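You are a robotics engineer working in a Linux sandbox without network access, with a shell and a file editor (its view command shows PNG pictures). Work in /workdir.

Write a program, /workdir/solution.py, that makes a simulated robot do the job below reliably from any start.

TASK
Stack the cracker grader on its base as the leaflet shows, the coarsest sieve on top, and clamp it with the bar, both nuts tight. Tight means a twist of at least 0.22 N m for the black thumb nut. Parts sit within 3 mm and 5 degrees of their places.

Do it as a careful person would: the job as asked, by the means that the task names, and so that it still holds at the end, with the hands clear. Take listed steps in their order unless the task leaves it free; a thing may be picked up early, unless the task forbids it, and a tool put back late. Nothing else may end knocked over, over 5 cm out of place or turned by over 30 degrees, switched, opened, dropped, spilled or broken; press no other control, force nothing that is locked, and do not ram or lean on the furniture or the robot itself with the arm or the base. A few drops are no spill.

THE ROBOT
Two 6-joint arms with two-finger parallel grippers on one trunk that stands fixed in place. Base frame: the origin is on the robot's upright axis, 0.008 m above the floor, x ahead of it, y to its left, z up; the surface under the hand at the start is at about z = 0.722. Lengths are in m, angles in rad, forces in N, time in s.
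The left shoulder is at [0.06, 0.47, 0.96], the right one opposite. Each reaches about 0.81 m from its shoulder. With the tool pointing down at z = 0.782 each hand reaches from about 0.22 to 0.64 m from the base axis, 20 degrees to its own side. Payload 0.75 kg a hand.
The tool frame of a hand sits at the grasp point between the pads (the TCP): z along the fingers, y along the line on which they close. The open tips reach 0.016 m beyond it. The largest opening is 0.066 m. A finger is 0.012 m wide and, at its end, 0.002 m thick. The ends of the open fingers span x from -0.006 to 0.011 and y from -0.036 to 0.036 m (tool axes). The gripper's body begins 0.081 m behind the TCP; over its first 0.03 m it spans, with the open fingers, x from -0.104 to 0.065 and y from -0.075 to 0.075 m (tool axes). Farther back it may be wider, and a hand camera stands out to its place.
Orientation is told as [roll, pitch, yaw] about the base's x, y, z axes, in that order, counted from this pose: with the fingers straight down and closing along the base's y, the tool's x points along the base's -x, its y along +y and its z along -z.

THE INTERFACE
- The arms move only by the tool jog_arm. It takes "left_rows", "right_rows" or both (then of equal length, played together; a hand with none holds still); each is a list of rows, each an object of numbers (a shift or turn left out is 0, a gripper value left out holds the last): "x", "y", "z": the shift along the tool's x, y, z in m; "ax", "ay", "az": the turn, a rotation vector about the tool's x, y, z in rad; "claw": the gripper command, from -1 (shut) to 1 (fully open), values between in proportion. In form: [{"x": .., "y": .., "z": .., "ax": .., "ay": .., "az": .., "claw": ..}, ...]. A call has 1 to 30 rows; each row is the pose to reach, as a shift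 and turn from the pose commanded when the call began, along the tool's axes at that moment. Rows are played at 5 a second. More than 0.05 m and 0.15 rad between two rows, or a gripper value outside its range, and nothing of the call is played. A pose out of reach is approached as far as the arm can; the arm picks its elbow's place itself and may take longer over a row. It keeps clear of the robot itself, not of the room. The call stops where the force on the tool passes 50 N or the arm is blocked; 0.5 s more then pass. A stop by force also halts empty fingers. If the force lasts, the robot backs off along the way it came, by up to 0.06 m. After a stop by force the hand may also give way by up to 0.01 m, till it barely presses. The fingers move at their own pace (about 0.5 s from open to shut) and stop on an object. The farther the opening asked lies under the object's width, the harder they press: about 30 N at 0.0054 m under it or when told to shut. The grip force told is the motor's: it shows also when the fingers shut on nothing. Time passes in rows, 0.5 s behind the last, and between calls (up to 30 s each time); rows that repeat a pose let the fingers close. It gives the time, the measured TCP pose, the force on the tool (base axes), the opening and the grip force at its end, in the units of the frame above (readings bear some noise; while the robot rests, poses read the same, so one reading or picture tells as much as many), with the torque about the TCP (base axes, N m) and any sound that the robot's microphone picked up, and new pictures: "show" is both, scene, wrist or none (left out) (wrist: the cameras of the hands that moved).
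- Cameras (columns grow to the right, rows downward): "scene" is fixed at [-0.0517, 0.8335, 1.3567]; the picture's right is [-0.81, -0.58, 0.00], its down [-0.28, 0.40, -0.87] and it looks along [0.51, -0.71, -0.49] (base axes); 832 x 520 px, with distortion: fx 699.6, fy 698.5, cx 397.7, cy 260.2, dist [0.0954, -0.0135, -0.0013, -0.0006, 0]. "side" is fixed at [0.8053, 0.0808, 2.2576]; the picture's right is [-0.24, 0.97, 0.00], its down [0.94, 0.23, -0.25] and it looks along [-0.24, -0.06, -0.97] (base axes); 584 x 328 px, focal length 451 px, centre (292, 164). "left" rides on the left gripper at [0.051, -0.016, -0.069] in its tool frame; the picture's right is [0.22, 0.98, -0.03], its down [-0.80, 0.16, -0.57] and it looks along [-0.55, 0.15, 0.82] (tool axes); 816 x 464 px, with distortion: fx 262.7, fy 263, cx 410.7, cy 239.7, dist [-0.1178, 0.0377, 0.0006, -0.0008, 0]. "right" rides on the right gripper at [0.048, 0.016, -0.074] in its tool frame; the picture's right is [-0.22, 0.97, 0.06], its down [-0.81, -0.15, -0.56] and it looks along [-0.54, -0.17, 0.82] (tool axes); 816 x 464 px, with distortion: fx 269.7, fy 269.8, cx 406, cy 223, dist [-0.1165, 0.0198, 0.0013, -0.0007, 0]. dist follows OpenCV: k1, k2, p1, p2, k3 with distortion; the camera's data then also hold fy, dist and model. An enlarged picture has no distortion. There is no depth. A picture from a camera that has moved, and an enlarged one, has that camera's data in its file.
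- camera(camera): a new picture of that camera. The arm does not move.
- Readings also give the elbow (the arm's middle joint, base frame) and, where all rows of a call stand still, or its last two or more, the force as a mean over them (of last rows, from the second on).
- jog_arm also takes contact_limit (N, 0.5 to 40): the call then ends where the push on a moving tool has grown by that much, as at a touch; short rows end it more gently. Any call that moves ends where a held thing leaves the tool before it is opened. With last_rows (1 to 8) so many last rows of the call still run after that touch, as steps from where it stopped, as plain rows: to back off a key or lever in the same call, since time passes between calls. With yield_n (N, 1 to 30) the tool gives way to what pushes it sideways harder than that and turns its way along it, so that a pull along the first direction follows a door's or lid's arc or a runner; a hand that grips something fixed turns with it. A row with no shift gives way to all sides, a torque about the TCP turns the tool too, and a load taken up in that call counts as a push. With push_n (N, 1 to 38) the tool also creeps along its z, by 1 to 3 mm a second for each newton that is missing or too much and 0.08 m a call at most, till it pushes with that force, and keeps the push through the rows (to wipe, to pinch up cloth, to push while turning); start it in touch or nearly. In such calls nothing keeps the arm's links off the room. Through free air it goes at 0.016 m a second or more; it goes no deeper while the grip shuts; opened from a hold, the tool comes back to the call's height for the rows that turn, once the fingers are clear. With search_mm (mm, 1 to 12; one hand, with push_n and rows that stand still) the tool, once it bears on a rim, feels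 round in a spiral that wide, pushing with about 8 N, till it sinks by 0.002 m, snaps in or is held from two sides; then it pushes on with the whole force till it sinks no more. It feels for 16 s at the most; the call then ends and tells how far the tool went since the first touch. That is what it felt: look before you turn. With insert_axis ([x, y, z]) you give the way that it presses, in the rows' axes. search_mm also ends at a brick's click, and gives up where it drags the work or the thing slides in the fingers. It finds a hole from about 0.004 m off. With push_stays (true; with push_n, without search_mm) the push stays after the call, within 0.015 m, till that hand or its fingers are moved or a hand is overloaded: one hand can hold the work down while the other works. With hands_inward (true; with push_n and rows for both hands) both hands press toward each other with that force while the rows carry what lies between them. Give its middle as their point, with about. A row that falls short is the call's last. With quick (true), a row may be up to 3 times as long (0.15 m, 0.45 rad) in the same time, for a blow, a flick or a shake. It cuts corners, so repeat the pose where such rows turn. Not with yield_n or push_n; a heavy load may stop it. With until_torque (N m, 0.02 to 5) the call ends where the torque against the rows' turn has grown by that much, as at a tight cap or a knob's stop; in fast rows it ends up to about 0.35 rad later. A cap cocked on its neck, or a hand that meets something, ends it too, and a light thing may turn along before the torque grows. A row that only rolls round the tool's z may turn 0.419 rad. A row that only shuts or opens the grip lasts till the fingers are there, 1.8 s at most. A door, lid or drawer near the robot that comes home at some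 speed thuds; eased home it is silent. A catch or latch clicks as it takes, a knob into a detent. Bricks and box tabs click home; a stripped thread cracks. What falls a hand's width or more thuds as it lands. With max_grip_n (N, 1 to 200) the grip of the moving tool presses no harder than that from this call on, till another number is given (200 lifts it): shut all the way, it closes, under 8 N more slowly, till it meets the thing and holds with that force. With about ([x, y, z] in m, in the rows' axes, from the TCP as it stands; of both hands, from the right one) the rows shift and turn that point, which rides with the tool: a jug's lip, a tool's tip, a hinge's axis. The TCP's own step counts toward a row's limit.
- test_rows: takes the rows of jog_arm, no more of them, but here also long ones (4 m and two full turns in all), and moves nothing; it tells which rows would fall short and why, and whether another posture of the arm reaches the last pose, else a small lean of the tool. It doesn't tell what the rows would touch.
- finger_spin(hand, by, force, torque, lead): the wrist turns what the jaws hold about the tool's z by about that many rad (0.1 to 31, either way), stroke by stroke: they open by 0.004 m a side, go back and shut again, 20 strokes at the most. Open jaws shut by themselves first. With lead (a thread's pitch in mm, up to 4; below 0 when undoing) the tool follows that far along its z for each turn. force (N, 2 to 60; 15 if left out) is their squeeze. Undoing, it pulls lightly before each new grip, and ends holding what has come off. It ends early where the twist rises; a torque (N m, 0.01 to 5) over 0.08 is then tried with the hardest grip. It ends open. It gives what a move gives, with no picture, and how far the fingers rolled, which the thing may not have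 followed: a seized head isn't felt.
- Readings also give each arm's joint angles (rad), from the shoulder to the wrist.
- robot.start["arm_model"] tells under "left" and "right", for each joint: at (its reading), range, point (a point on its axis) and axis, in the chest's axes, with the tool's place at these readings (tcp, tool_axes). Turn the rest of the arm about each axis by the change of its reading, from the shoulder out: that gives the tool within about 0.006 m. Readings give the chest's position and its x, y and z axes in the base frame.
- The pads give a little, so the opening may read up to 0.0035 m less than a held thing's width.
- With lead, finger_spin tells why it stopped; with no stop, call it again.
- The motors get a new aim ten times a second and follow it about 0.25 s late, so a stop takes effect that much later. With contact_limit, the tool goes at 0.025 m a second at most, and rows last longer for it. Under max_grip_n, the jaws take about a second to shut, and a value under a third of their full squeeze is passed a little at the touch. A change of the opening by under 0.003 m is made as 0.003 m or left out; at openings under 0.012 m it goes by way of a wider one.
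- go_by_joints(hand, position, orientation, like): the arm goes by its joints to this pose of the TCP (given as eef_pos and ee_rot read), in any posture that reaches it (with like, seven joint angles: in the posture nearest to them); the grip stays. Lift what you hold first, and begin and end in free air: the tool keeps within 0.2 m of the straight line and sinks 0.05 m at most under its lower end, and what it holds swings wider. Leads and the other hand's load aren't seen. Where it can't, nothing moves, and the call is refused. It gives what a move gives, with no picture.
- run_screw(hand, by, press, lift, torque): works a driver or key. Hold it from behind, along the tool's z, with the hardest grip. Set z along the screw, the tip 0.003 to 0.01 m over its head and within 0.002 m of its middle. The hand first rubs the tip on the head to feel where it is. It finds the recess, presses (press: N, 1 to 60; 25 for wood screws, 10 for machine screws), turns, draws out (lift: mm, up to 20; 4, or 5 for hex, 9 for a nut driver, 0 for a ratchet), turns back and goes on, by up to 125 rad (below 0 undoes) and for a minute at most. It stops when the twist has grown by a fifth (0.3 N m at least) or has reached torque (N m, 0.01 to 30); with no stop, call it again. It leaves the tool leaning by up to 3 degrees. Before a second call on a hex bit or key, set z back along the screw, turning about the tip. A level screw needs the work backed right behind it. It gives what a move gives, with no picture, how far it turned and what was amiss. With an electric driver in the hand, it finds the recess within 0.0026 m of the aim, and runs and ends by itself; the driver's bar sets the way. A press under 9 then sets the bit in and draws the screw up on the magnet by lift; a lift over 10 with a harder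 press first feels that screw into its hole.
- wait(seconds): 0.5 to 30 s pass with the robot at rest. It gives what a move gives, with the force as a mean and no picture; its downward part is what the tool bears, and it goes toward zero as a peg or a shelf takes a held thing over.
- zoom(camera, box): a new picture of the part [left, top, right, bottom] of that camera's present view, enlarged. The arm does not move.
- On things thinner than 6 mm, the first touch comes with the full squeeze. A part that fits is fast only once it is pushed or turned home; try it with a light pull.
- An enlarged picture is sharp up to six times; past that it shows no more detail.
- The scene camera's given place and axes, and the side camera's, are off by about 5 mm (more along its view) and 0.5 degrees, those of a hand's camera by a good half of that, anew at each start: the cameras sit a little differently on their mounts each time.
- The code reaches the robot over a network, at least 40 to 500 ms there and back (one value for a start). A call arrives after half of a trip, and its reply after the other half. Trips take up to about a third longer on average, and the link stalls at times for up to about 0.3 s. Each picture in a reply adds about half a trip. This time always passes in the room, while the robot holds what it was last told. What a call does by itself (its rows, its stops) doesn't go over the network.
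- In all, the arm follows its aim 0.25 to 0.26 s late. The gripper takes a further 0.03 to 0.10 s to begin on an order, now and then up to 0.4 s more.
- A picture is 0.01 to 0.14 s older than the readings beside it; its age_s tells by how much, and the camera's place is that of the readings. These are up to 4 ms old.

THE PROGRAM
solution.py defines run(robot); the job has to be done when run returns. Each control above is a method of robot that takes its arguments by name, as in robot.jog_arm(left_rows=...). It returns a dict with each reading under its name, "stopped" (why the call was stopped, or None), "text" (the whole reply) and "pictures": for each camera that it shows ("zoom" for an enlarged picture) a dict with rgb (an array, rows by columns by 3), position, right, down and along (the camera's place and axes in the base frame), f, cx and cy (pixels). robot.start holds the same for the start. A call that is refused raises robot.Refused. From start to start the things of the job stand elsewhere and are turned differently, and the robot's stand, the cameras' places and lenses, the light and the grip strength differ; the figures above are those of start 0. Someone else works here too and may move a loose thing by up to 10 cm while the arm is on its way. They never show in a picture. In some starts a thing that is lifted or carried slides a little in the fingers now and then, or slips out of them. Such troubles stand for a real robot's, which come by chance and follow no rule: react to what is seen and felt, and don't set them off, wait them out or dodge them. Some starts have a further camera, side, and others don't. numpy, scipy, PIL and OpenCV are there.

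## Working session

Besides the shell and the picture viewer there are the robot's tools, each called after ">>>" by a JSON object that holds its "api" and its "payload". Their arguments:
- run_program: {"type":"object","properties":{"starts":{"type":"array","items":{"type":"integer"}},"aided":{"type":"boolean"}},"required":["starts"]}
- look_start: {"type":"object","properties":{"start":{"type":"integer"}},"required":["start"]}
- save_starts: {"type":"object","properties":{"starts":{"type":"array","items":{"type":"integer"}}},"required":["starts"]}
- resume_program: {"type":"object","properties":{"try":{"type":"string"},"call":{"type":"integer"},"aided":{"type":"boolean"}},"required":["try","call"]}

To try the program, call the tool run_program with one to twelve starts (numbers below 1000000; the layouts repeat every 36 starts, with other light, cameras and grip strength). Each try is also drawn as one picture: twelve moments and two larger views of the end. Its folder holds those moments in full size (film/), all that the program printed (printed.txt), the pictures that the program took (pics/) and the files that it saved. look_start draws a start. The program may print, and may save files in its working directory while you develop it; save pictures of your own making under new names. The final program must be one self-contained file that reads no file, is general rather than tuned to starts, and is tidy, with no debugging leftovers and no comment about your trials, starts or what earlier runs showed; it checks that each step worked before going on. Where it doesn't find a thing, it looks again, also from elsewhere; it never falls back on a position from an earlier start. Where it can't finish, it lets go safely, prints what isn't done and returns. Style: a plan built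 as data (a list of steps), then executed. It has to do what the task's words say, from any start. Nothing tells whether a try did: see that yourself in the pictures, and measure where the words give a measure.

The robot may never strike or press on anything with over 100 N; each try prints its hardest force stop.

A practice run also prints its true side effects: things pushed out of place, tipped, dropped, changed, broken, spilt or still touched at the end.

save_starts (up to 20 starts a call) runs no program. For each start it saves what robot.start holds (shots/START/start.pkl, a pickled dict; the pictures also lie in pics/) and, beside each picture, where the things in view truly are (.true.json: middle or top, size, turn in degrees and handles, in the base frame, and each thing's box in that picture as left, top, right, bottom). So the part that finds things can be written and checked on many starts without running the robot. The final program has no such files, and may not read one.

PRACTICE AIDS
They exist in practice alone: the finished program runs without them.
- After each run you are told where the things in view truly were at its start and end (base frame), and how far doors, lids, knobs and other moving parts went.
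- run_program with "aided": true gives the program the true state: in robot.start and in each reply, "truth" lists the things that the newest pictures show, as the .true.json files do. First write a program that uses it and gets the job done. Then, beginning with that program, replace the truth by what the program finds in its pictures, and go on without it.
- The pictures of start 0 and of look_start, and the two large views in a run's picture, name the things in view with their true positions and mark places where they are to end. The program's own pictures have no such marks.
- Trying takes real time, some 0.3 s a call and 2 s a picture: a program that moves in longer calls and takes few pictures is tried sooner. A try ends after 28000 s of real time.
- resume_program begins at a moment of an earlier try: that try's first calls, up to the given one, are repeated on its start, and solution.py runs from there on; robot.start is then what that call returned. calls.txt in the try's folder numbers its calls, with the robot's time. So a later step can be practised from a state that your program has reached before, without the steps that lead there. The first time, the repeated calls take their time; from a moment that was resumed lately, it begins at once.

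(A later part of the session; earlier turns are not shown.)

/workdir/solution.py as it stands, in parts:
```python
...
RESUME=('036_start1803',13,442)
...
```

```bash
cd /workdir && cat src/c_view.py src/i_leaflet.py | cut -c1-220; sed -n 1,94p src/d_shapes.py
```

```text
# ---------------------------------------------------------------- pictures and calibration

class View:
    """A picture from a hand's camera, with the posture it was taken in."""

    def __init__(self, arm, picture, balls=()):
        self.arm, self.rgb, self.opening, self.balls = arm, np.asarray(picture["rgb"]), arm.opening, balls
        self.focal = np.array([picture["f"], picture.get("fy", picture["f"])], float)
        self.centre = np.array([picture["cx"], picture["cy"]]) - 0.5
        self.dist = np.array(picture.get("dist", np.zeros(5)), float)
        self.size = np.array(self.rgb.shape[1::-1])
        radii = np.linspace(1, 2.6, 33)
        self.field = radii[np.cumprod(1 + 3 * self.dist[0] * radii ** 2 + 5 * self.dist[1] * radii ** 4 > 0.05) > 0].max()
        self.read = arm.ik(told_camera_pose(picture) @ inv(arm.told_mount))
        self.locate()
        self.free = self.past_fingers(1.5 * MM) > 0

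    def locate(self, error=np.zeros(6)):
        self.pose = nudged(self.arm.fk(self.read + self.arm.offset) @ self.arm.mount, error)

    def lens(self, local):
        """Pixels of points in the camera's axes."""
        xy = local[..., :2] / np.maximum(local[..., 2:], 1e-3)
        beyond = np.maximum(norm(xy) / self.field, 1)[..., None]
        x, y = np.moveaxis(xy / beyond, -1, 0)
        k1, k2, p1, p2, k3 = self.dist
        r2 = x * x + y * y
        radial = 1 + r2 * (k1 + r2 * (k2 + r2 * k3))
        bent = np.stack([x * radial + 2 * p1 * x * y + p2 * (r2 + 2 * x * x),
                         y * radial + 2 * p2 * x * y + p1 * (r2 + 2 * y * y)], -1)
        return bent * beyond * self.focal + self.centre

    def project(self, points):
        return self.lens((points - self.pose[:3, 3]) @ self.pose[:3, :3])

    def rays(self, pixels):
        matrix = np.array([[self.focal[0], 0, self.centre[0]], [0, self.focal[1], self.centre[1]], [0, 0, 1]])
        return cv2.undistortPointsIter(pixels[:, None], matrix, self.dist, None, None, (3, 40, 1e-8))[:, 0]

    def past_fingers(self, margin):
        """Mask of the pixels that the hand's own fingers, grown by `margin`, leave free."""
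        mask = np.ones(self.rgb.shape[:2], np.uint8)
        grown = (FINGER[:, None] + margin * np.vstack([np.eye(3), -np.eye(3)])).reshape(-1, 3) + Y * self.opening / 2
        for side in (1, -1):
            pixels = self.lens(carry(inv(self.arm.mount), grown * [1, side, 1]))
            cv2.fillConvexPoly(mask, cv2.convexHull(np.clip(pixels, -3e4, 3e4).astype(np.int32)), 0)
        return mask

    def shows(self, points):
        """Which points lie in the picture, clear of the hand's own fingers."""
        pixels = np.round(self.project(points)).astype(int)
        inside = np.all((pixels > 3) & (pixels < self.size - 4), -1) & ((points - self.pose[:3, 3]) @ self.pose[:3, 2] > 0.02)
        return inside & self.free[pixels[..., 1] * inside, pixels[..., 0] * inside]

    def sees(self, points, things, own=None):
        return self.shows(points) & ~hidden_by(things, self.balls, self.pose[:3, 3], points, own)

    def blurred(self, width):
        return cv2.GaussianBlur(self.rgb.astype(np.float32), (0, 0), width)

    def colours(self, points):
        pixels = self.project(points).astype(np.float32).reshape(len(points), -1, 2)
        return cv2.remap(self.rgb, pixels, None, cv2.INTER_LINEAR).reshape(points.shape).astype(np.float32)


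def features(view):
    """Rays to the distinct spots of a picture, and how each looks."""
    sift = cv2.SIFT_create(1200, contrastThreshold=0.012, enable_precise_upscale=True)
    spots, looks = sift.detectAndCompute(cv2.cvtColor(view.rgb, cv2.COLOR_RGB2GRAY), view.past_fingers(5 * MM))
    if len(spots) < 2:
        return np.tile(Z, (2, 1)), np.zeros((2, 128), np.float32)
    return np.c_[view.rays(np.array([s.pt for s in spots])), np.ones(len(spots))], np.sqrt(looks / looks.sum(1)[:, None])


def tracks(views, found, gate):
    """Spots that show in three pictures or more: for each sighting its view, its spot and its ray."""
    first = np.cumsum([0] + [len(rays) for rays, _ in found])
    lines = [unit(rays @ view.pose[:3, :3].T).astype(np.float32) for view, (rays, _) in zip(views, found)]
    links = [np.zeros((2, 0), int)]
    for i, j in itertools.combinations(range(len(views)), 2):
        planes = unit(np.cross(lines[i], views[j].pose[:3, 3] - views[i].pose[:3, 3])).astype(np.float32)
        likeness = (found[i][1] @ found[j][1].T) * (abs(planes @ lines[j].T) < gate)
        best = likeness.argmax(1)
        a = np.flatnonzero((likeness.max(1) > 0.93) & (likeness.argmax(0)[best] == np.arange(len(best))))
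        second, top = np.partition(likeness[a], -2, axis=1)[:, -2:].T
        a = a[1 - top < 0.66 * (1 - second)]
        if gate > 0.02 and len(a) >= 12:
            agree = cv2.findEssentialMat(found[i][0][a, :2], found[j][0][best[a], :2], np.eye(3), cv2.RANSAC, 0.99, 0.004)[1]
            a = a[:0] if agree is None else a[agree[:, 0] > 0]
        if len(a) >= (12 if gate > 0.02 else 4):
            links.append([first[i] + a, first[j] + best[a]])
    links = np.hstack(links)
    spot = connected_components(sparse.coo_matrix((np.ones(links.shape[1]), links), (first[-1],) * 2), False)[1]
    seen_in = np.repeat(np.arange(len(views)), np.diff(first))
    sightings = np.bincount(spot)
    pictures = np.bincount(np.unique(np.c_[spot, seen_in], axis=0)[:, 0])
    keep = ((pictures >= 3) & (sightings <= pictures * 1.2))[spot]
    return seen_in[keep], np.unique(spot[keep], return_inverse=True)[1], np.vstack([rays for rays, _ in found])[keep]


def sums(index, values):
    total = np.zeros((index.max() + 1,) + values.shape[1:])
    np.add.at(total, index, values)
    return total


# How far the joints' offsets and a camera's mount may be from what is told, and a single picture from the calibration.
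ARM_DOUBT = np.array([0.02, 0.012, 0.02, 0.06, 0.06, 0.06] + [3 * MM] * 3 + [0.004] * 3)
VIEW_DOUBT = np.array([0.4 * MM, 0.4 * MM, 0.7 * MM, 0.0012, 0.0012, 0.0012])


def adjust_bundle(arms, views, seen_in, spot, rays, gate):
    """Set the arms' offsets and mounts so that the rays meet; gives the spots and the doubt left in the hands' places."""
    poses = np.array([view.pose for view in views])[seen_in]
    lines = unit(np.einsum("nij,nj->ni", poses[:, :3, :3], rays))
    across = np.eye(3) - lines[:, :, None] * lines[:, None]
    spots = np.linalg.solve(sums(spot, across) + 1e-9 * np.eye(3), sums(spot, across @ poses[:, :3, 3:]))[..., 0]
    depth = np.sum((spots[spot] - poses[:, :3, 3]) * poses[:, :3, 2], 1)
    sound = ~np.isin(spot, spot[(depth < 0.08) | (depth > 1.5)])

    prior = np.r_[np.tile(ARM_DOUBT, len(arms)), np.tile(VIEW_DOUBT, len(views))] ** -2
    state = np.r_[np.ravel([np.r_[arm.offset, step_to(arm.told_mount, arm.mount)] for arm in arms]), np.zeros(6 * len(views))]
    own, errors = state[:12 * len(arms)].reshape(-1, 12), state[12 * len(arms):].reshape(-1, 6)
    owner = np.array([arms.index(view.arm) for view in views])
    columns = np.hstack([12 * owner[seen_in, None] + np.arange(12), own.size + 6 * seen_in[:, None] + np.arange(6)])
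    for turn in range(20):
        for arm, values in zip(arms, own):
            arm.offset, arm.mount = values[:6].copy(), nudged(arm.told_mount, values[6:])
        chains = []
        for view, error in zip(views, errors):
            view.locate(error)
            q = view.read + view.arm.offset
            chains.append(np.hstack([view.arm.jacobian(q, view.arm.mount), np.kron(np.eye(2), view.arm.fk(q)[:3, :3]),
                                     np.eye(6)]))
        poses = np.array([view.pose for view in views])[seen_in]
        arrow = spots[spot] - poses[:, :3, 3]
        local = np.einsum("nji,nj->ni", poses[:, :3, :3], arrow)
        depth = np.maximum(local[:, 2:], 0.03)
        shown = local[:, :2] / depth
        miss = shown - rays[:, :2]
        weight = sound / np.sqrt(1 + (norm(miss) / max(0.0022, gate / 3 * 0.7 ** turn)) ** 2) / 0.0016
        by_spot = np.concatenate([np.tile(np.eye(2), (len(rays), 1, 1)), -shown[..., None]], 2)
        by_spot = by_spot @ np.swapaxes(poses[:, :3, :3], 1, 2) * (weight[:, None] / depth)[..., None]
        by_state = np.zeros((len(rays), 2, len(state) + 1))
        np.put_along_axis(by_state, np.repeat(columns[:, None], 2, 1),
                          np.concatenate([-by_spot, np.cross(by_spot, arrow[:, None])], 2) @ np.array(chains)[seen_in], 2)
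        by_state[..., -1] = miss * weight[:, None]
        follows = np.linalg.solve(sums(spot, np.swapaxes(by_spot, 1, 2) @ by_spot) + 400 * np.eye(3),
                                  sums(spot, np.swapaxes(by_spot, 1, 2) @ by_state))
        system = by_state.reshape(miss.size, -1).T @ (by_state - by_spot @ follows[spot]).reshape(miss.size, -1)
        spread = inv(system[:-1, :-1] + np.diag(prior))
        step = -spread @ (system[:-1, -1] + prior * state)
        state += step
        spots -= follows @ np.r_[step, 1]

    doubt = 0
    for index, view in zip(owner, views):
        slope, block = view.arm.jacobian(view.read)[:3], slice(12 * index, 12 * index + 6)
        doubt = max(doubt, np.sqrt(np.trace(slope @ spread[block, block] @ slope.T)))
    return spots[sums(spot, sound & (norm(miss) < 0.004)) >= 3], doubt


def calibrate(arms, views):
    """Calibrate from loosely matched spots, then again from those that the first result lets be matched."""
    found = [features(view) for view in views]
    spots, doubt = np.zeros((0, 3)), np.inf
    for gate in (0.25, 0.006):
        sightings = tracks(views, found, gate)
        if len(sightings[0]) > 100:
            spots, doubt = adjust_bundle(arms, views, *sightings, gate)
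    return spots, doubt


def looking(arm, eye, target, spin):
    """Tool poses that put the camera at `eye` with `target` in the part of the picture above the fingers.

    With no spin the camera is on the side of the hand that faces the shoulder.
    """
    def axes(along, up):
        side = unit(np.cross(up, along))
        return np.stack([side, np.cross(along, side), along], -1)

    along = unit(target - eye)
    outward = unit((eye - arm.shoulder) * [1, 1, 0])
    wanted = rot(along * np.asarray(spin)[..., None]) @ axes(along, outward + 0.5 * Z)
    return frame(wanted @ axes(unit(np.array([0, -0.48, 1])), Y).T, eye) @ inv(arm.mount)


# Postures of the right arm, high over the table, that show all of it and exercise every joint.
SURVEY = np.array([(0.3, -0.1, 1.7, 0.0, 1.2, -0.2), (-0.1, 0.15, 1.4, -0.4, 1.7, -1.75),
                   (0.9, -0.15, 1.75, -0.8, 1.25, -2.6), (1.05, 0.45, 1.15, -0.9, 1.45, -2.5),
                   (1.1, 0.35, 1.35, -0.9, 0.8, -1.4), (0.9, 0.7, 0.75, 0.0, 1.45, 0.4),
                   (1.0, 0.4, 1.3, 0.45, 0.95, 1.55), (0.6, 0.6, 0.9, 0.1, 1.6, 2.2),
                   (-0.25, 0.4, 1.1, 0.25, 1.5, 2.3), (-0.25, 0.3, 1.25, 0.75, 1.4, 1.15),
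                   (-0.4, -0.15, 1.8, 0.85, 0.9, 0.4)])
REST = np.array([-0.1, -0.15, 1.75, 0.0, 1.45, 0.0])


def on_side(arm, postures):
    return postures * [-arm.side, 1, 1, -arm.side, 1, -arm.side]
# ---------------------------------------------------------------- the leaflet

def standing_sheets(spots, table):
    """The printed sheets that lean on the table, each as a slab with x to its right and y up its page."""
    random = np.random.default_rng(0)
    spots = spots[(spots[:, 2] > table + 0.05) & (spots[:, 2] < table + 0.3) & (norm(spots[:, :2]) < 1.4)]
    sheets = []
    while len(spots) >= 10:
        a, b, c = spots[random.integers(len(spots), size=(3, 3000))]
        normals = unit(np.cross(b - a, c - a))
        on = (abs(np.einsum("nij,nj->ni", spots - a[:, None], normals)) < 5 * MM) & (norm(spots - a[:, None]) < 0.26)
        on = on[np.argmax(on.sum(1) * (abs(abs(normals[:, 2]) - 0.5) < 0.25))]
        if on.sum() < 10:
            break
        printed, spots = spots[on], spots[~on]
        middle = printed.mean(0)
        normal = np.linalg.svd(printed - middle)[2][2]
        normal *= np.sign(normal[2])
        right = unit(np.cross(Z, normal))
        up = np.cross(normal, right)
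        across = (printed - middle) @ right
        if printed[:, 2].std() > 0.02 and across.std() > 0.03:
            middle += right * (across.max() + across.min()) / 2 + up * ((table - middle[2]) / up[2] + 0.16)
            slab = Shape(boxes=[(np.clip(430 - np.ptp(across) / 2 / MM, 230, 300), 165, -60, 0)])
            sheets.append(Thing("leaflet", slab, frame(np.c_[right, up, normal], middle)))
    return sheets


def upper_colour(sheet, view, things):
    """Whether the yellow or the blue sieve lies on the other in the sheet's pictures; None where it does not tell."""
    points = sheet.at(level_cells((0, 0), (0.46, 0.3)) / CELL)
    seen = view.sees(points.reshape(-1, 3), things).reshape(points.shape[:2])
    if seen.mean() < 0.2:
        return None
    colours = np.log(cv2.GaussianBlur(view.colours(points), (0, 0), 0.7) + 8)
    red, green, blue = np.moveaxis(colours - np.median(colours[seen], 0), -1, 0)
    is_yellow = seen & (green - blue > 0.3) & (red - green < 0.6 * (green - blue))
    is_blue = seen & (blue - red > 0.25)

    def lying_on(upper, lower):
        return sum(np.sum(upper[:, rise:] & lower[:, :-rise]) for rise in range(4, 10))

    yellow_up, blue_up = lying_on(is_yellow, is_blue), lying_on(is_blue, is_yellow)
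    LOG('leaflet',yellow_up,blue_up); im=view.colours(points)[...,::-1]; m=im.copy(); m[is_yellow]=(0,255,255); m[is_blue]=(255,0,0); m[~seen]=0; cv2.imwrite('leaflet.png',np.rot90(np.vstack([im,m])).astype(np.uint8))#DB
    if max(yellow_up, blue_up) < 2 * min(yellow_up, blue_up) + 150:
        return None
    return "yellow" if yellow_up > blue_up else "blue"
# ---------------------------------------------------------------- the parts' shapes

class Shape:
    """A part at nominal size, in mm, upright with the middle of its foot at the origin.

    Solids: tubes (x, inner radius, outer radius, foot, top) and boxes (half length, half width, foot, top).
    Edges that show: circles (x, radius, z), sides of cylinders (x, radius, foot, top), and level
    rectangles (half length, half width, z). It is looked for by its level edges at the height `face`, and
    told from other things by its colour on the first of its `swatches`, circles (radius, z); a second one is for comparison.
    """

    def __init__(self, tubes=(), boxes=(), circles=(), sides=(), rectangles=(), face=0, swatches=()):
        self.face, self.swatches = face * MM, swatches
        self.tubes, self.boxes, self.circles, self.sides, self.rectangles = (
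            MM * np.array(rows, float).reshape(-1, width)
            for rows, width in zip((tubes, boxes, circles, sides, rectangles), (5, 4, 3, 4, 3)))
        self.height = max(np.r_[self.tubes[:, 4], self.boxes[:, 3]])
        self.radius = max(np.r_[self.tubes[:, 2], norm(self.boxes[:, :2])])
        self.round = not len(self.boxes)
        self.freedom = np.array([1, 1, 1, 1, 1, not self.round, 1])

    def edges(self, eye):
        """Points on the edges as seen from `eye`, and the edges' directions there."""
        points, directions = [], []

        def line(a, b):
            along = (np.arange(count := int(norm(b - a) / 0.007) + 4) + 1) / (count + 1)
            points.append(a + along[:, None] * (b - a))
            directions.append(np.tile(unit(b - a), (count, 1)))

        for x, radius, z in self.circles:
            angles = np.linspace(0, 2 * np.pi, int(14 + 750 * radius), endpoint=False)
            points.append(radius * heading(angles) + [x, 0, z])
            directions.append(heading(angles + np.pi / 2))
        for x, radius, foot, top in self.sides:
            for way in (1, -1):
                angle = np.arctan2(eye[1], eye[0] - x) + way * np.arccos(min(1, radius / norm(eye[:2] - [x, 0])))
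                line(*(radius * heading(angle) + [[x, 0, foot], [x, 0, top]]))
        for corner in self.rectangles:
            corners = corner * np.array([(1, 1, 1), (-1, 1, 1), (-1, -1, 1), (1, -1, 1), (1, 1, 1)])
            for a, b in zip(corners, corners[1:]):
                line(a, b)
        return np.vstack(points), np.vstack(directions)

    def hides(self, eye, points, grown):
        """Whether the solids, grown by that much, lie between the eye and each point."""
        ray = eye - points + 1e-9
        hidden = np.zeros(len(points), bool)

        def between(axes, low, high):
            a, b = (low - grown - points[:, axes]) / ray[:, axes], (high + grown - points[:, axes]) / ray[:, axes]
            return np.maximum(np.minimum(a, b).max(1), 0), np.minimum(np.maximum(a, b).min(1), 1)

        for x, inner, outer, foot, top in self.tubes:
            enter, leave = between([2], foot, top)
            start = points[:, :2] - [x, 0]
            closest = np.clip(-np.sum(start * ray[:, :2], 1) / norm(ray[:, :2]) ** 2, enter, leave)
            radii = norm(start + np.array([enter, leave, closest])[..., None] * ray[:, :2])
            hidden |= (enter < leave) & (radii[2] < outer + grown) & (radii.max(0) > inner - grown)
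        for length, width, foot, top in self.boxes:
            enter, leave = between([0, 1, 2], np.array([-length, -width, foot]), np.array([length, width, top]))
            hidden |= enter < leave
        return hidden

    def distance(self, points):
        """Signed distance from points to the solids."""
        def outside(*excess):
            return np.sqrt(sum(np.maximum(e, 0) ** 2 for e in excess)) + np.minimum(np.max(excess, 0), 0)

        x, y, z = np.moveaxis(points, -1, 0)
        found = [outside(abs(x) - length, abs(y) - width, np.maximum(foot - z, z - top))
                 for length, width, foot, top in self.boxes]
        for middle, inner, outer, foot, top in self.tubes:
            radius = np.hypot(x - middle, y)
            found.append(outside(np.maximum(radius - outer, (inner or -1) - radius), np.maximum(foot - z, z - top)))
        return np.min(found, 0)


def on_posts(*rows):
    return [(x,) + row for x in (POST, -POST) for row in rows]


POST = 84.15
RING_WALL = [(0, 59.5, 65.9, 44, 50.2), (0, 61, 65.9, 44, 51.6)]
RING_EDGES = [(0, 59.5, 44.6), (0, 59.6, 50.2), (0, 65.9, 44.3), (0, 65.9, 51.6)]
RING = Shape(tubes=RING_WALL, circles=RING_EDGES, face=50, swatches=[(63, 51.6), (42, 44.3)])
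BASE = Shape(tubes=RING_WALL + on_posts((0, 6.5, 44, 183.7), (0, 3.7, 183, 205.8)), boxes=[(100, 75, 0, 44.3)],
             circles=RING_EDGES + on_posts((6.5, 183.7), (2.9, 205.8)), sides=on_posts((6.5, 46, 183), (3.75, 184, 205)),
             face=50)
WALL = [(0, 59.6, 62.5, 7, 34), (0, 61, 62.5, 7, 35)]
RIM = dict(circles=[(0, 62.55, 35), (0, 59.65, 34), (0, 62.65, 7)], sides=[(0, 62.5, 7, 35)], face=35,
           swatches=[(59.6, 25)])
SIEVE = Shape(tubes=WALL + [(0, 55, 58.6, 0, 7)], **RIM)
PAN = Shape(tubes=WALL + [(0, 0, 58.6, 0, 7)], **RIM)
```

```bash
cd /workdir && dev/mk && grep -c "^RESUME=None" solution.py; rm -rf runs/0[012]?_*/pics runs/0[012]?_*/film
```

```text
1
```

>>> {"api": "run_program", "payload": {"starts": [2005,2045,2068,2091,2124,2161,2202,2240,2277,2314,2351,2388], "aided": true}}

```text
start 2005: the program ran to its end; ended at 1393 s after 601 calls; force stops 0; side effects: none; picture: runs/038_start2005/film.png
truly, at the start (base frame, m): grader base middle [0.46, -0.001, 0.835], turned 101.0 degrees; crumb pan middle [0.57, 0.364, 0.752], turned 110.0 degrees; fine sieve middle [0.473, -0.374, 0.754], turned 50.0 degrees; medium sieve middle [0.462, -0.193, 0.754], turned 110.0 degrees; coarse sieve middle [0.324, 0.372, 0.754], turned 1.0 degrees; grader lid middle [0.364, 0.212, 0.749], turned -90.0 degrees; clamp bar middle [0.264, -0.196, 0.742], turned 96.0 degrees; black thumb nut middle [0.366, -0.28, 0.743], turned -143.0 degrees; black thumb nut middle [0.283, -0.38, 0.743], turned 135.0 degrees; grader parts board middle [0.401, -0.297, 0.732], turned -84.0 degrees; grader parts board middle [0.414, 0.298, 0.732], turned -88.0 degrees; brown mailer left lid wing middle [0.447, -0.563, 0.73], turned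 to 0.0 degrees (shut 90.0, open 0.0); brown mailer tuck flap middle [0.58, -0.577, 0.73], turned to -0.0 degrees (shut 90.0, open 0.0); brown mailer left back ear middle [0.375, -0.617, 0.73], turned to 0.0 degrees (shut 90.0, open 0.0)
truly, at the end (base frame, m): grader base middle [0.459, -0.001, 0.835], turned 102.0 degrees; crumb pan middle [0.46, -0.001, 0.793], turned 57.0 degrees; fine sieve middle [0.46, 0.0, 0.822], turned -28.0 degrees; medium sieve middle [0.46, -0.001, 0.851], turned 41.0 degrees; coarse sieve middle [0.46, -0.001, 0.88], turned 100.0 degrees; grader lid middle [0.459, -0.001, 0.904], turned 141.0 degrees; clamp bar middle [0.46, 0.0, 0.924], turned 102.0 degrees; black thumb nut middle [0.442, 0.084, 0.937], turned -43.0 degrees; black thumb nut middle [0.477, -0.085, 0.937], turned -77.0 degrees; brown mailer left lid wing middle [0.447, -0.563, 0.73], turned to 0.0 degrees (shut 90.0, open 0.0); brown mailer left back ear middle [0.375, -0.617, 0.73], turned to 0.0 degrees (shut 90.0, open 0.0); brown mailer left inner wall middle [0.27, -0.638, 0.73], turned to 0.0 degrees (shut 90.0, open 0.0); brown mailer left wall top middle [0.291, -0.658, 0.73], turned to 0.0 degrees (shut 90.0, open 0.0); brown mailer left outer wall middle [0.313, -0.678, 0.73], turned to 0.0 degrees (shut 90.0, open 0.0); grader parts board middle [0.401, -0.297, 0.732], turned -84.0 degrees; grader parts board middle [0.414, 0.298, 0.732], turned -88.0 degrees
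truly, parts that move: brown mailer left lid wing turns from 90 (shut) to 0 (open) degrees: 0 at the start, 0 to 0 on the way, 0 at the end; brown mailer tuck flap turns from 90 (shut) to 0 (open) degrees: -0 at the start, -0 to -0 on the way, -0 at the end; brown mailer left back ear turns from 90 (shut) to 0 (open) degrees: 0 at the start, 0 to 0 on the way, 0 at the end; brown mailer left inner wall turns from 90 (shut) to 0 (open) degrees: 0 at the start, 0 to 0 on the way, 0 at the end; brown mailer left wall top turns from 90 (shut) to 0 (open) degrees: 0 at the start, 0 to 0 on the way, 0 at the end; brown mailer left outer wall turns from 90 (shut) to 0 (open) degrees: 0 at the start, 0 to 0 on the way, 0 at the end; brown mailer lid turns from 90 (shut) to 0 (open) degrees: -0 at the start, -0 to -0 on the way, -0 at the end; brown mailer back wall turns from 90 (shut) to 0 (open) degrees: -0 at the start, -0 to -0 on the way, -0 at the end

start 2045: the program ran to its end; ended at 1426 s after 601 calls; force stops 0; side effects: none; picture: runs/038_start2045/film.png
truly, at the start (base frame, m): grader base middle [0.346, 0.036, 0.837], turned 91.0 degrees; crumb pan middle [0.477, 0.454, 0.758], turned -87.0 degrees; medium sieve middle [0.299, 0.268, 0.758], turned 38.0 degrees; fine sieve middle [0.514, -0.144, 0.758], turned 151.0 degrees; coarse sieve middle [0.574, -0.34, 0.758], turned -14.0 degrees; grader lid middle [0.287, 0.414, 0.754], turned -97.0 degrees; clamp bar middle [0.37, -0.255, 0.747], turned 98.0 degrees; black thumb nut middle [0.393, -0.138, 0.747], turned 151.0 degrees; black thumb nut middle [0.427, -0.313, 0.747], turned -122.0 degrees; grader parts board middle [0.473, -0.233, 0.737], turned -80.0 degrees;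 brown mailer left inner wall middle [0.452, -0.449, 0.734], turned to 0.0 degrees (shut 90.0, open 0.0); grader parts board middle [0.356, 0.348, 0.737], turned -84.0 degrees; brown mailer left front ear middle [0.353, -0.489, 0.734], turned to -0.0 degrees (shut 90.0, open 0.0); brown mailer left wall top middle [0.445, -0.478, 0.734], turned to 0.0 degrees (shut 90.0, open 0.0); brown mailer left outer wall middle [0.438, -0.507, 0.734], turned to 0.0 degrees (shut 90.0, open 0.0); grader leaflet middle [0.721, 0.212, 0.866], turned -87.0 degrees
truly, at the end (base frame, m): grader base middle [0.346, 0.036, 0.837], turned 90.0 degrees; crumb pan middle [0.345, 0.036, 0.796], turned 42.0 degrees; medium sieve middle [0.346, 0.035, 0.825], turned -98.0 degrees; fine sieve middle [0.347, 0.035, 0.853], turned 156.0 degrees; coarse sieve middle [0.346, 0.035, 0.881], turned 0.0 degrees; grader lid middle [0.346, 0.036, 0.905], turned 3.0 degrees; clamp bar middle [0.347, 0.036, 0.925], turned -90.0 degrees; black thumb nut middle [0.345, 0.121, 0.937], turned 157.0 degrees; black thumb nut middle [0.346, -0.049, 0.937], turned 111.0 degrees; brown mailer left front ear middle [0.353, -0.489, 0.734], turned to -0.0 degrees (shut 90.0, open 0.0); brown mailer front wall middle [0.322, -0.607, 0.734], turned to 0.0 degrees (shut 90.0, open 0.0); brown mailer left outer wall middle [0.438, -0.507, 0.734], turned to 0.0 degrees (shut 90.0, open 0.0); brown mailer left wall top middle [0.445, -0.478, 0.734], turned to 0.0 degrees (shut 90.0, open 0.0); grader parts board middle [0.356, 0.348, 0.737], turned -84.0 degrees; brown mailer left inner wall middle [0.452, -0.449, 0.734], turned to 0.0 degrees (shut 90.0, open 0.0); brown mailer middle [0.407, -0.628, 0.734], turned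 -104.0 degrees
truly, parts that move: brown mailer left inner wall turns from 90 (shut) to 0 (open) degrees: 0 at the start, 0 to 0 on the way, 0 at the end; brown mailer left front ear turns from 90 (shut) to 0 (open) degrees: -0 at the start, -0 to -0 on the way, -0 at the end; brown mailer left wall top turns from 90 (shut) to 0 (open) degrees: 0 at the start, 0 to 0 on the way, 0 at the end; brown mailer left outer wall turns from 90 (shut) to 0 (open) degrees: 0 at the start, 0 to 0 on the way, 0 at the end; brown mailer left back ear turns from 90 (shut) to 0 (open) degrees: 0 at the start, 0 to 0 on the way, 0 at the end; brown mailer front wall turns from 90 (shut) to 0 (open) degrees: 0 at the start, 0 to 0 on the way, 0 at the end; brown mailer back wall turns from 90 (shut) to 0 (open) degrees: -0 at the start, -0 to -0 on the way, -0 at the end; brown mailer left lid wing turns from 90 (shut) to 0 (open) degrees: 0 at the start, 0 to 0 on the way, 0 at the end

start 2068: the program ran to its end; ended at 1437 s after 602 calls; force stops 0; side effects: none; picture: runs/038_start2068/film.png
truly, at the start (base frame, m): grader base middle [0.517, -0.003, 0.823], turned -98.0 degrees; crumb pan middle [0.598, -0.433, 0.746], turned -52.0 degrees; medium sieve middle [0.384, 0.193, 0.746], turned -23.0 degrees; fine sieve middle [0.559, 0.371, 0.746], turned -124.0 degrees; coarse sieve middle [0.548, -0.255, 0.746], turned 122.0 degrees; grader lid middle [0.389, 0.368, 0.742], turned -147.0 degrees; clamp bar middle [0.367, -0.301, 0.735], turned -88.0 degrees; black thumb nut middle [0.354, -0.144, 0.728], turned -21.0 degrees; black thumb nut middle [0.449, -0.366, 0.735], turned -120.0 degrees; grader parts board middle [0.479, -0.317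, 0.725], turned -87.0 degrees; grader parts board middle [0.483, 0.276, 0.725], turned -94.0 degrees
truly, at the end (base frame, m): grader base middle [0.515, -0.004, 0.823], turned -98.0 degrees; crumb pan middle [0.515, -0.004, 0.784], turned -61.0 degrees; medium sieve middle [0.516, -0.004, 0.811], turned 95.0 degrees; fine sieve middle [0.515, -0.003, 0.839], turned -86.0 degrees; coarse sieve middle [0.516, -0.003, 0.866], turned 98.0 degrees; grader lid middle [0.517, -0.003, 0.89], turned 65.0 degrees; clamp bar middle [0.515, -0.005, 0.91], turned 82.0 degrees; black thumb nut middle [0.527, 0.078, 0.922], turned 177.0 degrees; black thumb nut middle [0.504, -0.087, 0.922], turned -38.0 degrees; brown mailer left front ear middle [0.378, -0.621, 0.723], turned to -0.0 degrees (shut 90.0, open 0.0); brown mailer left inner wall middle [0.455, -0.547, 0.723], turned to 0.0 degrees (shut 90.0, open 0.0); brown mailer left wall top middle [0.459, -0.576, 0.723], turned to 0.0 degrees (shut 90.0, open 0.0); brown mailer left outer wall middle [0.464, -0.605, 0.723], turned to 0.0 degrees (shut 90.0, open 0.0); grader parts board middle [0.479, -0.317, 0.725], turned -87.0 degrees; brown mailer left back ear middle [0.55, -0.595, 0.723], turned to 0.0 degrees (shut 90.0, open 0.0); brown mailer front wall middle [0.396, -0.742, 0.723], turned to 0.0 degrees (shut 90.0, open 0.0)
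truly, parts that move: brown mailer left front ear turns from 90 (shut) to 0 (open) degrees: -0 at the start, -0 to -0 on the way, -0 at the end; brown mailer left inner wall turns from 90 (shut) to 0 (open) degrees: 0 at the start, 0 to 0 on the way, 0 at the end; brown mailer left wall top turns from 90 (shut) to 0 (open) degrees: 0 at the start, 0 to 0 on the way, 0 at the end; brown mailer left outer wall turns from 90 (shut) to 0 (open) degrees: 0 at the start, 0 to 0 on the way, 0 at the end; brown mailer left back ear turns from 90 (shut) to 0 (open) degrees: 0 at the start, 0 to 0 on the way, 0 at the end; brown mailer front wall turns from 90 (shut) to 0 (open) degrees: 0 at the start, 0 to 0 on the way, 0 at the end; brown mailer left lid wing turns from 90 (shut) to 0 (open) degrees: 0 at the start, 0 to 0 on the way, 0 at the end; brown mailer back wall turns from 90 (shut) to 0 (open) degrees: -0 at the start, -0 to -0 on the way, -0 at the end

start 2091: the program ran to its end; ended at 1546 s after 678 calls; force stops 0; side effects: none; picture: runs/038_start2091/film.png
truly, at the start (base frame, m): grader base middle [0.364, -0.101, 0.819], turned -5.0 degrees; crumb pan middle [0.501, 0.325, 0.748], turned -49.0 degrees; fine sieve middle [0.317, 0.313, 0.748], turned 147.0 degrees; medium sieve middle [0.406, 0.121, 0.748], turned -144.0 degrees; coarse sieve middle [0.501, -0.281, 0.748], turned 112.0 degrees; grader lid middle [0.577, -0.5, 0.744], turned 127.0 degrees; clamp bar middle [0.34, -0.334, 0.737], turned 94.0 degrees; black thumb nut middle [0.376, -0.252, 0.738], turned -144.0 degrees; black thumb nut middle [0.409, -0.398, 0.738], turned 132.0 degrees; grader parts board middle [0.418, 0.235, 0.728], turned -89.0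 degrees; grader parts board middle [0.44, -0.352, 0.728], turned -89.0 degrees; grader leaflet middle [0.755, 0.027, 0.857], turned -79.0 degrees
truly, at the end (base frame, m): grader base middle [0.364, -0.102, 0.819], turned -5.0 degrees; crumb pan middle [0.364, -0.102, 0.782], turned 150.0 degrees; fine sieve middle [0.364, -0.101, 0.808], turned -17.0 degrees; medium sieve middle [0.364, -0.102, 0.834], turned 114.0 degrees; coarse sieve middle [0.365, -0.102, 0.86], turned -14.0 degrees; grader lid middle [0.365, -0.101, 0.882], turned 32.0 degrees; clamp bar middle [0.364, -0.102, 0.9], turned -5.0 degrees; black thumb nut middle [0.441, -0.109, 0.911], turned -51.0 degrees; black thumb nut middle [0.287, -0.095, 0.911], turned 41.0 degrees; brown mailer left inner wall middle [0.306, -0.634, 0.725], turned to 0.0 degrees (shut 90.0, open 0.0); brown mailer left back ear middle [0.411, -0.615, 0.725], turned to 0.0 degrees (shut 90.0, open 0.0); brown mailer left wall top middle [0.327, -0.654, 0.725], turned to 0.0 degrees (shut 90.0, open 0.0); brown mailer left lid wing middle [0.485, -0.562, 0.725], turned to 0.0 degrees (shut 90.0, open 0.0); brown mailer left outer wall middle [0.348, -0.675, 0.725], turned to 0.0 degrees (shut 90.0, open 0.0); grader parts board middle [0.44, -0.352, 0.728], turned -89.0 degrees; brown mailer left front ear middle [0.29, -0.739, 0.725], turned to -0.0 degrees (shut 90.0, open 0.0)
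truly, parts that move: brown mailer left inner wall turns from 90 (shut) to 0 (open) degrees: 0 at the start, 0 to 0 on the way, 0 at the end; brown mailer left back ear turns from 90 (shut) to 0 (open) degrees: 0 at the start, 0 to 0 on the way, 0 at the end; brown mailer left wall top turns from 90 (shut) to 0 (open) degrees: 0 at the start, 0 to 0 on the way, 0 at the end; brown mailer left lid wing turns from 90 (shut) to 0 (open) degrees: 0 at the start, 0 to 0 on the way, 0 at the end; brown mailer left outer wall turns from 90 (shut) to 0 (open) degrees: 0 at the start, 0 to 0 on the way, 0 at the end; brown mailer left front ear turns from 90 (shut) to 0 (open) degrees: -0 at the start, -0 to -0 on the way, -0 at the end; brown mailer back wall turns from 90 (shut) to 0 (open) degrees: -0 at the start, -0 to -0 on the way, -0 at the end; brown mailer lid turns from 90 (shut) to 0 (open) degrees: -0 at the start, -0 to -0 on the way, -0 at the end

start 2124: the program ran to its end; ended at 1805 s after 759 calls; force stops 0; side effects: none; picture: runs/038_start2124/film.png
truly, at the start (base frame, m): grader base middle [0.515, 0.011, 0.819], turned -88.0 degrees; crumb pan middle [0.645, 0.369, 0.746], turned 26.0 degrees; medium sieve middle [0.663, -0.345, 0.746], turned -64.0 degrees; fine sieve middle [0.576, -0.206, 0.746], turned 24.0 degrees; coarse sieve middle [0.446, 0.375, 0.746], turned -43.0 degrees; grader lid middle [0.492, 0.241, 0.742], turned 132.0 degrees; clamp bar middle [0.423, -0.293, 0.735], turned 115.0 degrees; black thumb nut middle [0.466, -0.213, 0.735], turned 38.0 degrees; black thumb nut middle [0.509, -0.338, 0.735], turned -80.0 degrees; grader parts board middle [0.531, -0.286, 0.725], turned -79.0 degrees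; brown mailer left inner wall middle [0.518, -0.531, 0.723], turned to 0.0 degrees (shut 90.0, open 0.0); brown mailer left front ear middle [0.423, -0.58, 0.723], turned to -0.0 degrees (shut 90.0, open 0.0); brown mailer left wall top middle [0.514, -0.56, 0.723], turned to 0.0 degrees (shut 90.0, open 0.0)
truly, at the end (base frame, m): grader base middle [0.515, 0.008, 0.819], turned -90.0 degrees; crumb pan middle [0.515, 0.008, 0.781], turned -16.0 degrees; medium sieve middle [0.515, 0.009, 0.808], turned -28.0 degrees; fine sieve middle [0.515, 0.009, 0.834], turned 17.0 degrees; coarse sieve middle [0.516, 0.008, 0.861], turned 41.0 degrees; grader lid middle [0.517, 0.008, 0.883], turned 42.0 degrees; clamp bar middle [0.516, 0.007, 0.901], turned -90.0 degrees; black thumb nut middle [0.515, 0.088, 0.913], turned -89.0 degrees; black thumb nut middle [0.516, -0.071, 0.913], turned -67.0 degrees; brown mailer left front ear middle [0.423, -0.58, 0.723], turned to -0.0 degrees (shut 90.0, open 0.0); brown mailer left inner wall middle [0.518, -0.531, 0.723], turned to 0.0 degrees (shut 90.0, open 0.0); brown mailer left wall top middle [0.514, -0.56, 0.723], turned to 0.0 degrees (shut 90.0, open 0.0); brown mailer left outer wall middle [0.51, -0.589, 0.723], turned to 0.0 degrees (shut 90.0, open 0.0); brown mailer front wall middle [0.406, -0.701, 0.723], turned to 0.0 degrees (shut 90.0, open 0.0); grader parts board middle [0.544, 0.318, 0.725], turned -90.0 degrees; brown mailer middle [0.493, -0.713, 0.723], turned -98.0 degrees
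truly, parts that move: brown mailer left inner wall turns from 90 (shut) to 0 (open) degrees: 0 at the start, 0 to 0 on the way, 0 at the end; brown mailer left front ear turns from 90 (shut) to 0 (open) degrees: -0 at the start, -0 to -0 on the way, -0 at the end; brown mailer left wall top turns from 90 (shut) to 0 (open) degrees: 0 at the start, 0 to 0 on the way, 0 at the end; brown mailer left outer wall turns from 90 (shut) to 0 (open) degrees: 0 at the start, 0 to 0 on the way, 0 at the end; brown mailer front wall turns from 90 (shut) to 0 (open) degrees: 0 at the start, 0 to 0 on the way, 0 at the end; brown mailer left back ear turns from 90 (shut) to 0 (open) degrees: 0 at the start, 0 to 0 on the way, 0 at the end; brown mailer left lid wing turns from 90 (shut) to 0 (open) degrees: 0 at the start, 0 to 0 on the way, 0 at the end

start 2161: the program ran to its end; ended at 1681 s after 660 calls; force stops 0; side effects: none; picture: runs/038_start2161/film.png
truly, at the start (base frame, m): grader base middle [0.441, 0.096, 0.843], turned 91.0 degrees; crumb pan middle [0.678, 0.444, 0.758], turned -178.0 degrees; fine sieve middle [0.615, -0.31, 0.76], turned -11.0 degrees; medium sieve middle [0.439, 0.44, 0.76], turned 63.0 degrees; coarse sieve middle [0.471, 0.294, 0.76], turned 176.0 degrees; grader lid middle [0.534, -0.111, 0.756], turned -6.0 degrees; clamp bar middle [0.384, -0.177, 0.748], turned 89.0 degrees; black thumb nut middle [0.499, -0.208, 0.749], turned 95.0 degrees; black thumb nut middle [0.44, -0.222, 0.749], turned 175.0 degrees; grader parts board middle [0.482, -0.18, 0.737], turned -92.0 degrees; grader parts board middle [0.517, 0.373, 0.737], turned -85.0 degrees
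truly, at the end (base frame, m): grader base middle [0.44, 0.096, 0.843], turned 92.0 degrees; crumb pan middle [0.441, 0.096, 0.8], turned -144.0 degrees; fine sieve middle [0.441, 0.097, 0.83], turned -4.0 degrees; medium sieve middle [0.441, 0.098, 0.86], turned 176.0 degrees; coarse sieve middle [0.44, 0.097, 0.89], turned -144.0 degrees; grader lid middle [0.441, 0.096, 0.915], turned -14.0 degrees; clamp bar middle [0.441, 0.097, 0.936], turned 92.0 degrees; black thumb nut middle [0.438, 0.186, 0.949], turned -3.0 degrees; black thumb nut middle [0.443, 0.007, 0.949], turned 168.0 degrees; brown mailer front wall middle [0.399, -0.584, 0.735], turned to 0.0 degrees (shut 90.0, open 0.0); brown mailer left front ear middle [0.478, -0.491, 0.735], turned to -0.0 degrees (shut 90.0, open 0.0); brown mailer right front ear middle [0.322, -0.679, 0.735], turned to -0.0 degrees (shut 90.0, open 0.0); brown mailer middle [0.467, -0.64, 0.735], turned -130.0 degrees; brown mailer left outer wall middle [0.547, -0.544, 0.735], turned to 0.0 degrees (shut 90.0, open 0.0); grader parts board middle [0.517, 0.373, 0.737], turned -85.0 degrees; brown mailer left wall top middle [0.566, -0.521, 0.735], turned to 0.0 degrees (shut 90.0, open 0.0)
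truly, parts that move: brown mailer front wall turns from 90 (shut) to 0 (open) degrees: 0 at the start, 0 to 0 on the way, 0 at the end; brown mailer left front ear turns from 90 (shut) to 0 (open) degrees: -0 at the start, -0 to -0 on the way, -0 at the end; brown mailer right front ear turns from 90 (shut) to 0 (open) degrees: -0 at the start, -0 to -0 on the way, -0 at the end; brown mailer left outer wall turns from 90 (shut) to 0 (open) degrees: 0 at the start, 0 to 0 on the way, 0 at the end; brown mailer left wall top turns from 90 (shut) to 0 (open) degrees: 0 at the start, 0 to 0 on the way, 0 at the end; brown mailer right outer wall turns from 90 (shut) to 0 (open) degrees: 0 at the start, 0 to 0 on the way, 0 at the end; brown mailer left inner wall turns from 90 (shut) to 0 (open) degrees: 0 at the start, 0 to 0 on the way, 0 at the end; brown mailer left back ear turns from 90 (shut) to 0 (open) degrees: 0 at the start, 0 to 0 on the way, 0 at the end

start 2202: the program ran to its end; ended at 1336 s after 618 calls; force stops 0; side effects: none; picture: runs/038_start2202/film.png
truly, at the start (base frame, m): grader base middle [0.433, 0.076, 0.832], turned -84.0 degrees; crumb pan middle [0.575, -0.301, 0.749], turned -40.0 degrees; medium sieve middle [0.506, -0.137, 0.749], turned 138.0 degrees; fine sieve middle [0.319, 0.455, 0.749], turned 41.0 degrees; coarse sieve middle [0.514, 0.485, 0.749], turned -174.0 degrees; grader lid middle [0.344, 0.284, 0.744], turned 101.0 degrees; clamp bar middle [0.319, -0.153, 0.737], turned -64.0 degrees; black thumb nut middle [0.396, -0.084, 0.738], turned -157.0 degrees; black thumb nut middle [0.37, -0.283, 0.738], turned 172.0 degrees; grader parts board middle [0.441, -0.22, 0.727], turned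 -91.0 degrees; grader parts board middle [0.406, 0.38, 0.727], turned -83.0 degrees
truly, at the end (base frame, m): grader base middle [0.434, 0.076, 0.832], turned -84.0 degrees; crumb pan middle [0.434, 0.075, 0.79], turned -55.0 degrees; medium sieve middle [0.434, 0.076, 0.819], turned 119.0 degrees; fine sieve middle [0.433, 0.076, 0.849], turned -151.0 degrees; coarse sieve middle [0.434, 0.076, 0.879], turned 100.0 degrees; grader lid middle [0.433, 0.075, 0.904], turned -134.0 degrees; clamp bar middle [0.434, 0.076, 0.925], turned -84.0 degrees; black thumb nut middle [0.424, 0.164, 0.938], turned 127.0 degrees; black thumb nut middle [0.443, -0.013, 0.938], turned -39.0 degrees; brown mailer left front ear middle [0.348, -0.565, 0.724], turned to -0.0 degrees (shut 90.0, open 0.0); brown mailer left inner wall middle [0.426, -0.492, 0.724], turned to 0.0 degrees (shut 90.0, open 0.0); brown mailer left wall top middle [0.43, -0.521, 0.724], turned to 0.0 degrees (shut 90.0, open 0.0); brown mailer left outer wall middle [0.434, -0.55, 0.724], turned to 0.0 degrees (shut 90.0, open 0.0); grader parts board middle [0.406, 0.38, 0.727], turned -83.0 degrees; brown mailer front wall middle [0.364, -0.686, 0.724], turned to 0.0 degrees (shut 90.0, open 0.0); brown mailer left back ear middle [0.52, -0.541, 0.724], turned to 0.0 degrees (shut 90.0, open 0.0)
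truly, parts that move: brown mailer left front ear turns from 90 (shut) to 0 (open) degrees: -0 at the start, -0 to -0 on the way, -0 at the end; brown mailer left inner wall turns from 90 (shut) to 0 (open) degrees: 0 at the start, 0 to 0 on the way, 0 at the end; brown mailer left wall top turns from 90 (shut) to 0 (open) degrees: 0 at the start, 0 to 0 on the way, 0 at the end; brown mailer left outer wall turns from 90 (shut) to 0 (open) degrees: 0 at the start, 0 to 0 on the way, 0 at the end; brown mailer front wall turns from 90 (shut) to 0 (open) degrees: 0 at the start, 0 to 0 on the way, 0 at the end; brown mailer left back ear turns from 90 (shut) to 0 (open) degrees: 0 at the start, 0 to 0 on the way, 0 at the end; brown mailer left lid wing turns from 90 (shut) to 0 (open) degrees: 0 at the start, 0 to 0 on the way, 0 at the end; brown mailer back wall turns from 90 (shut) to 0 (open) degrees: -0 at the start, -0 to -0 on the way, -0 at the end

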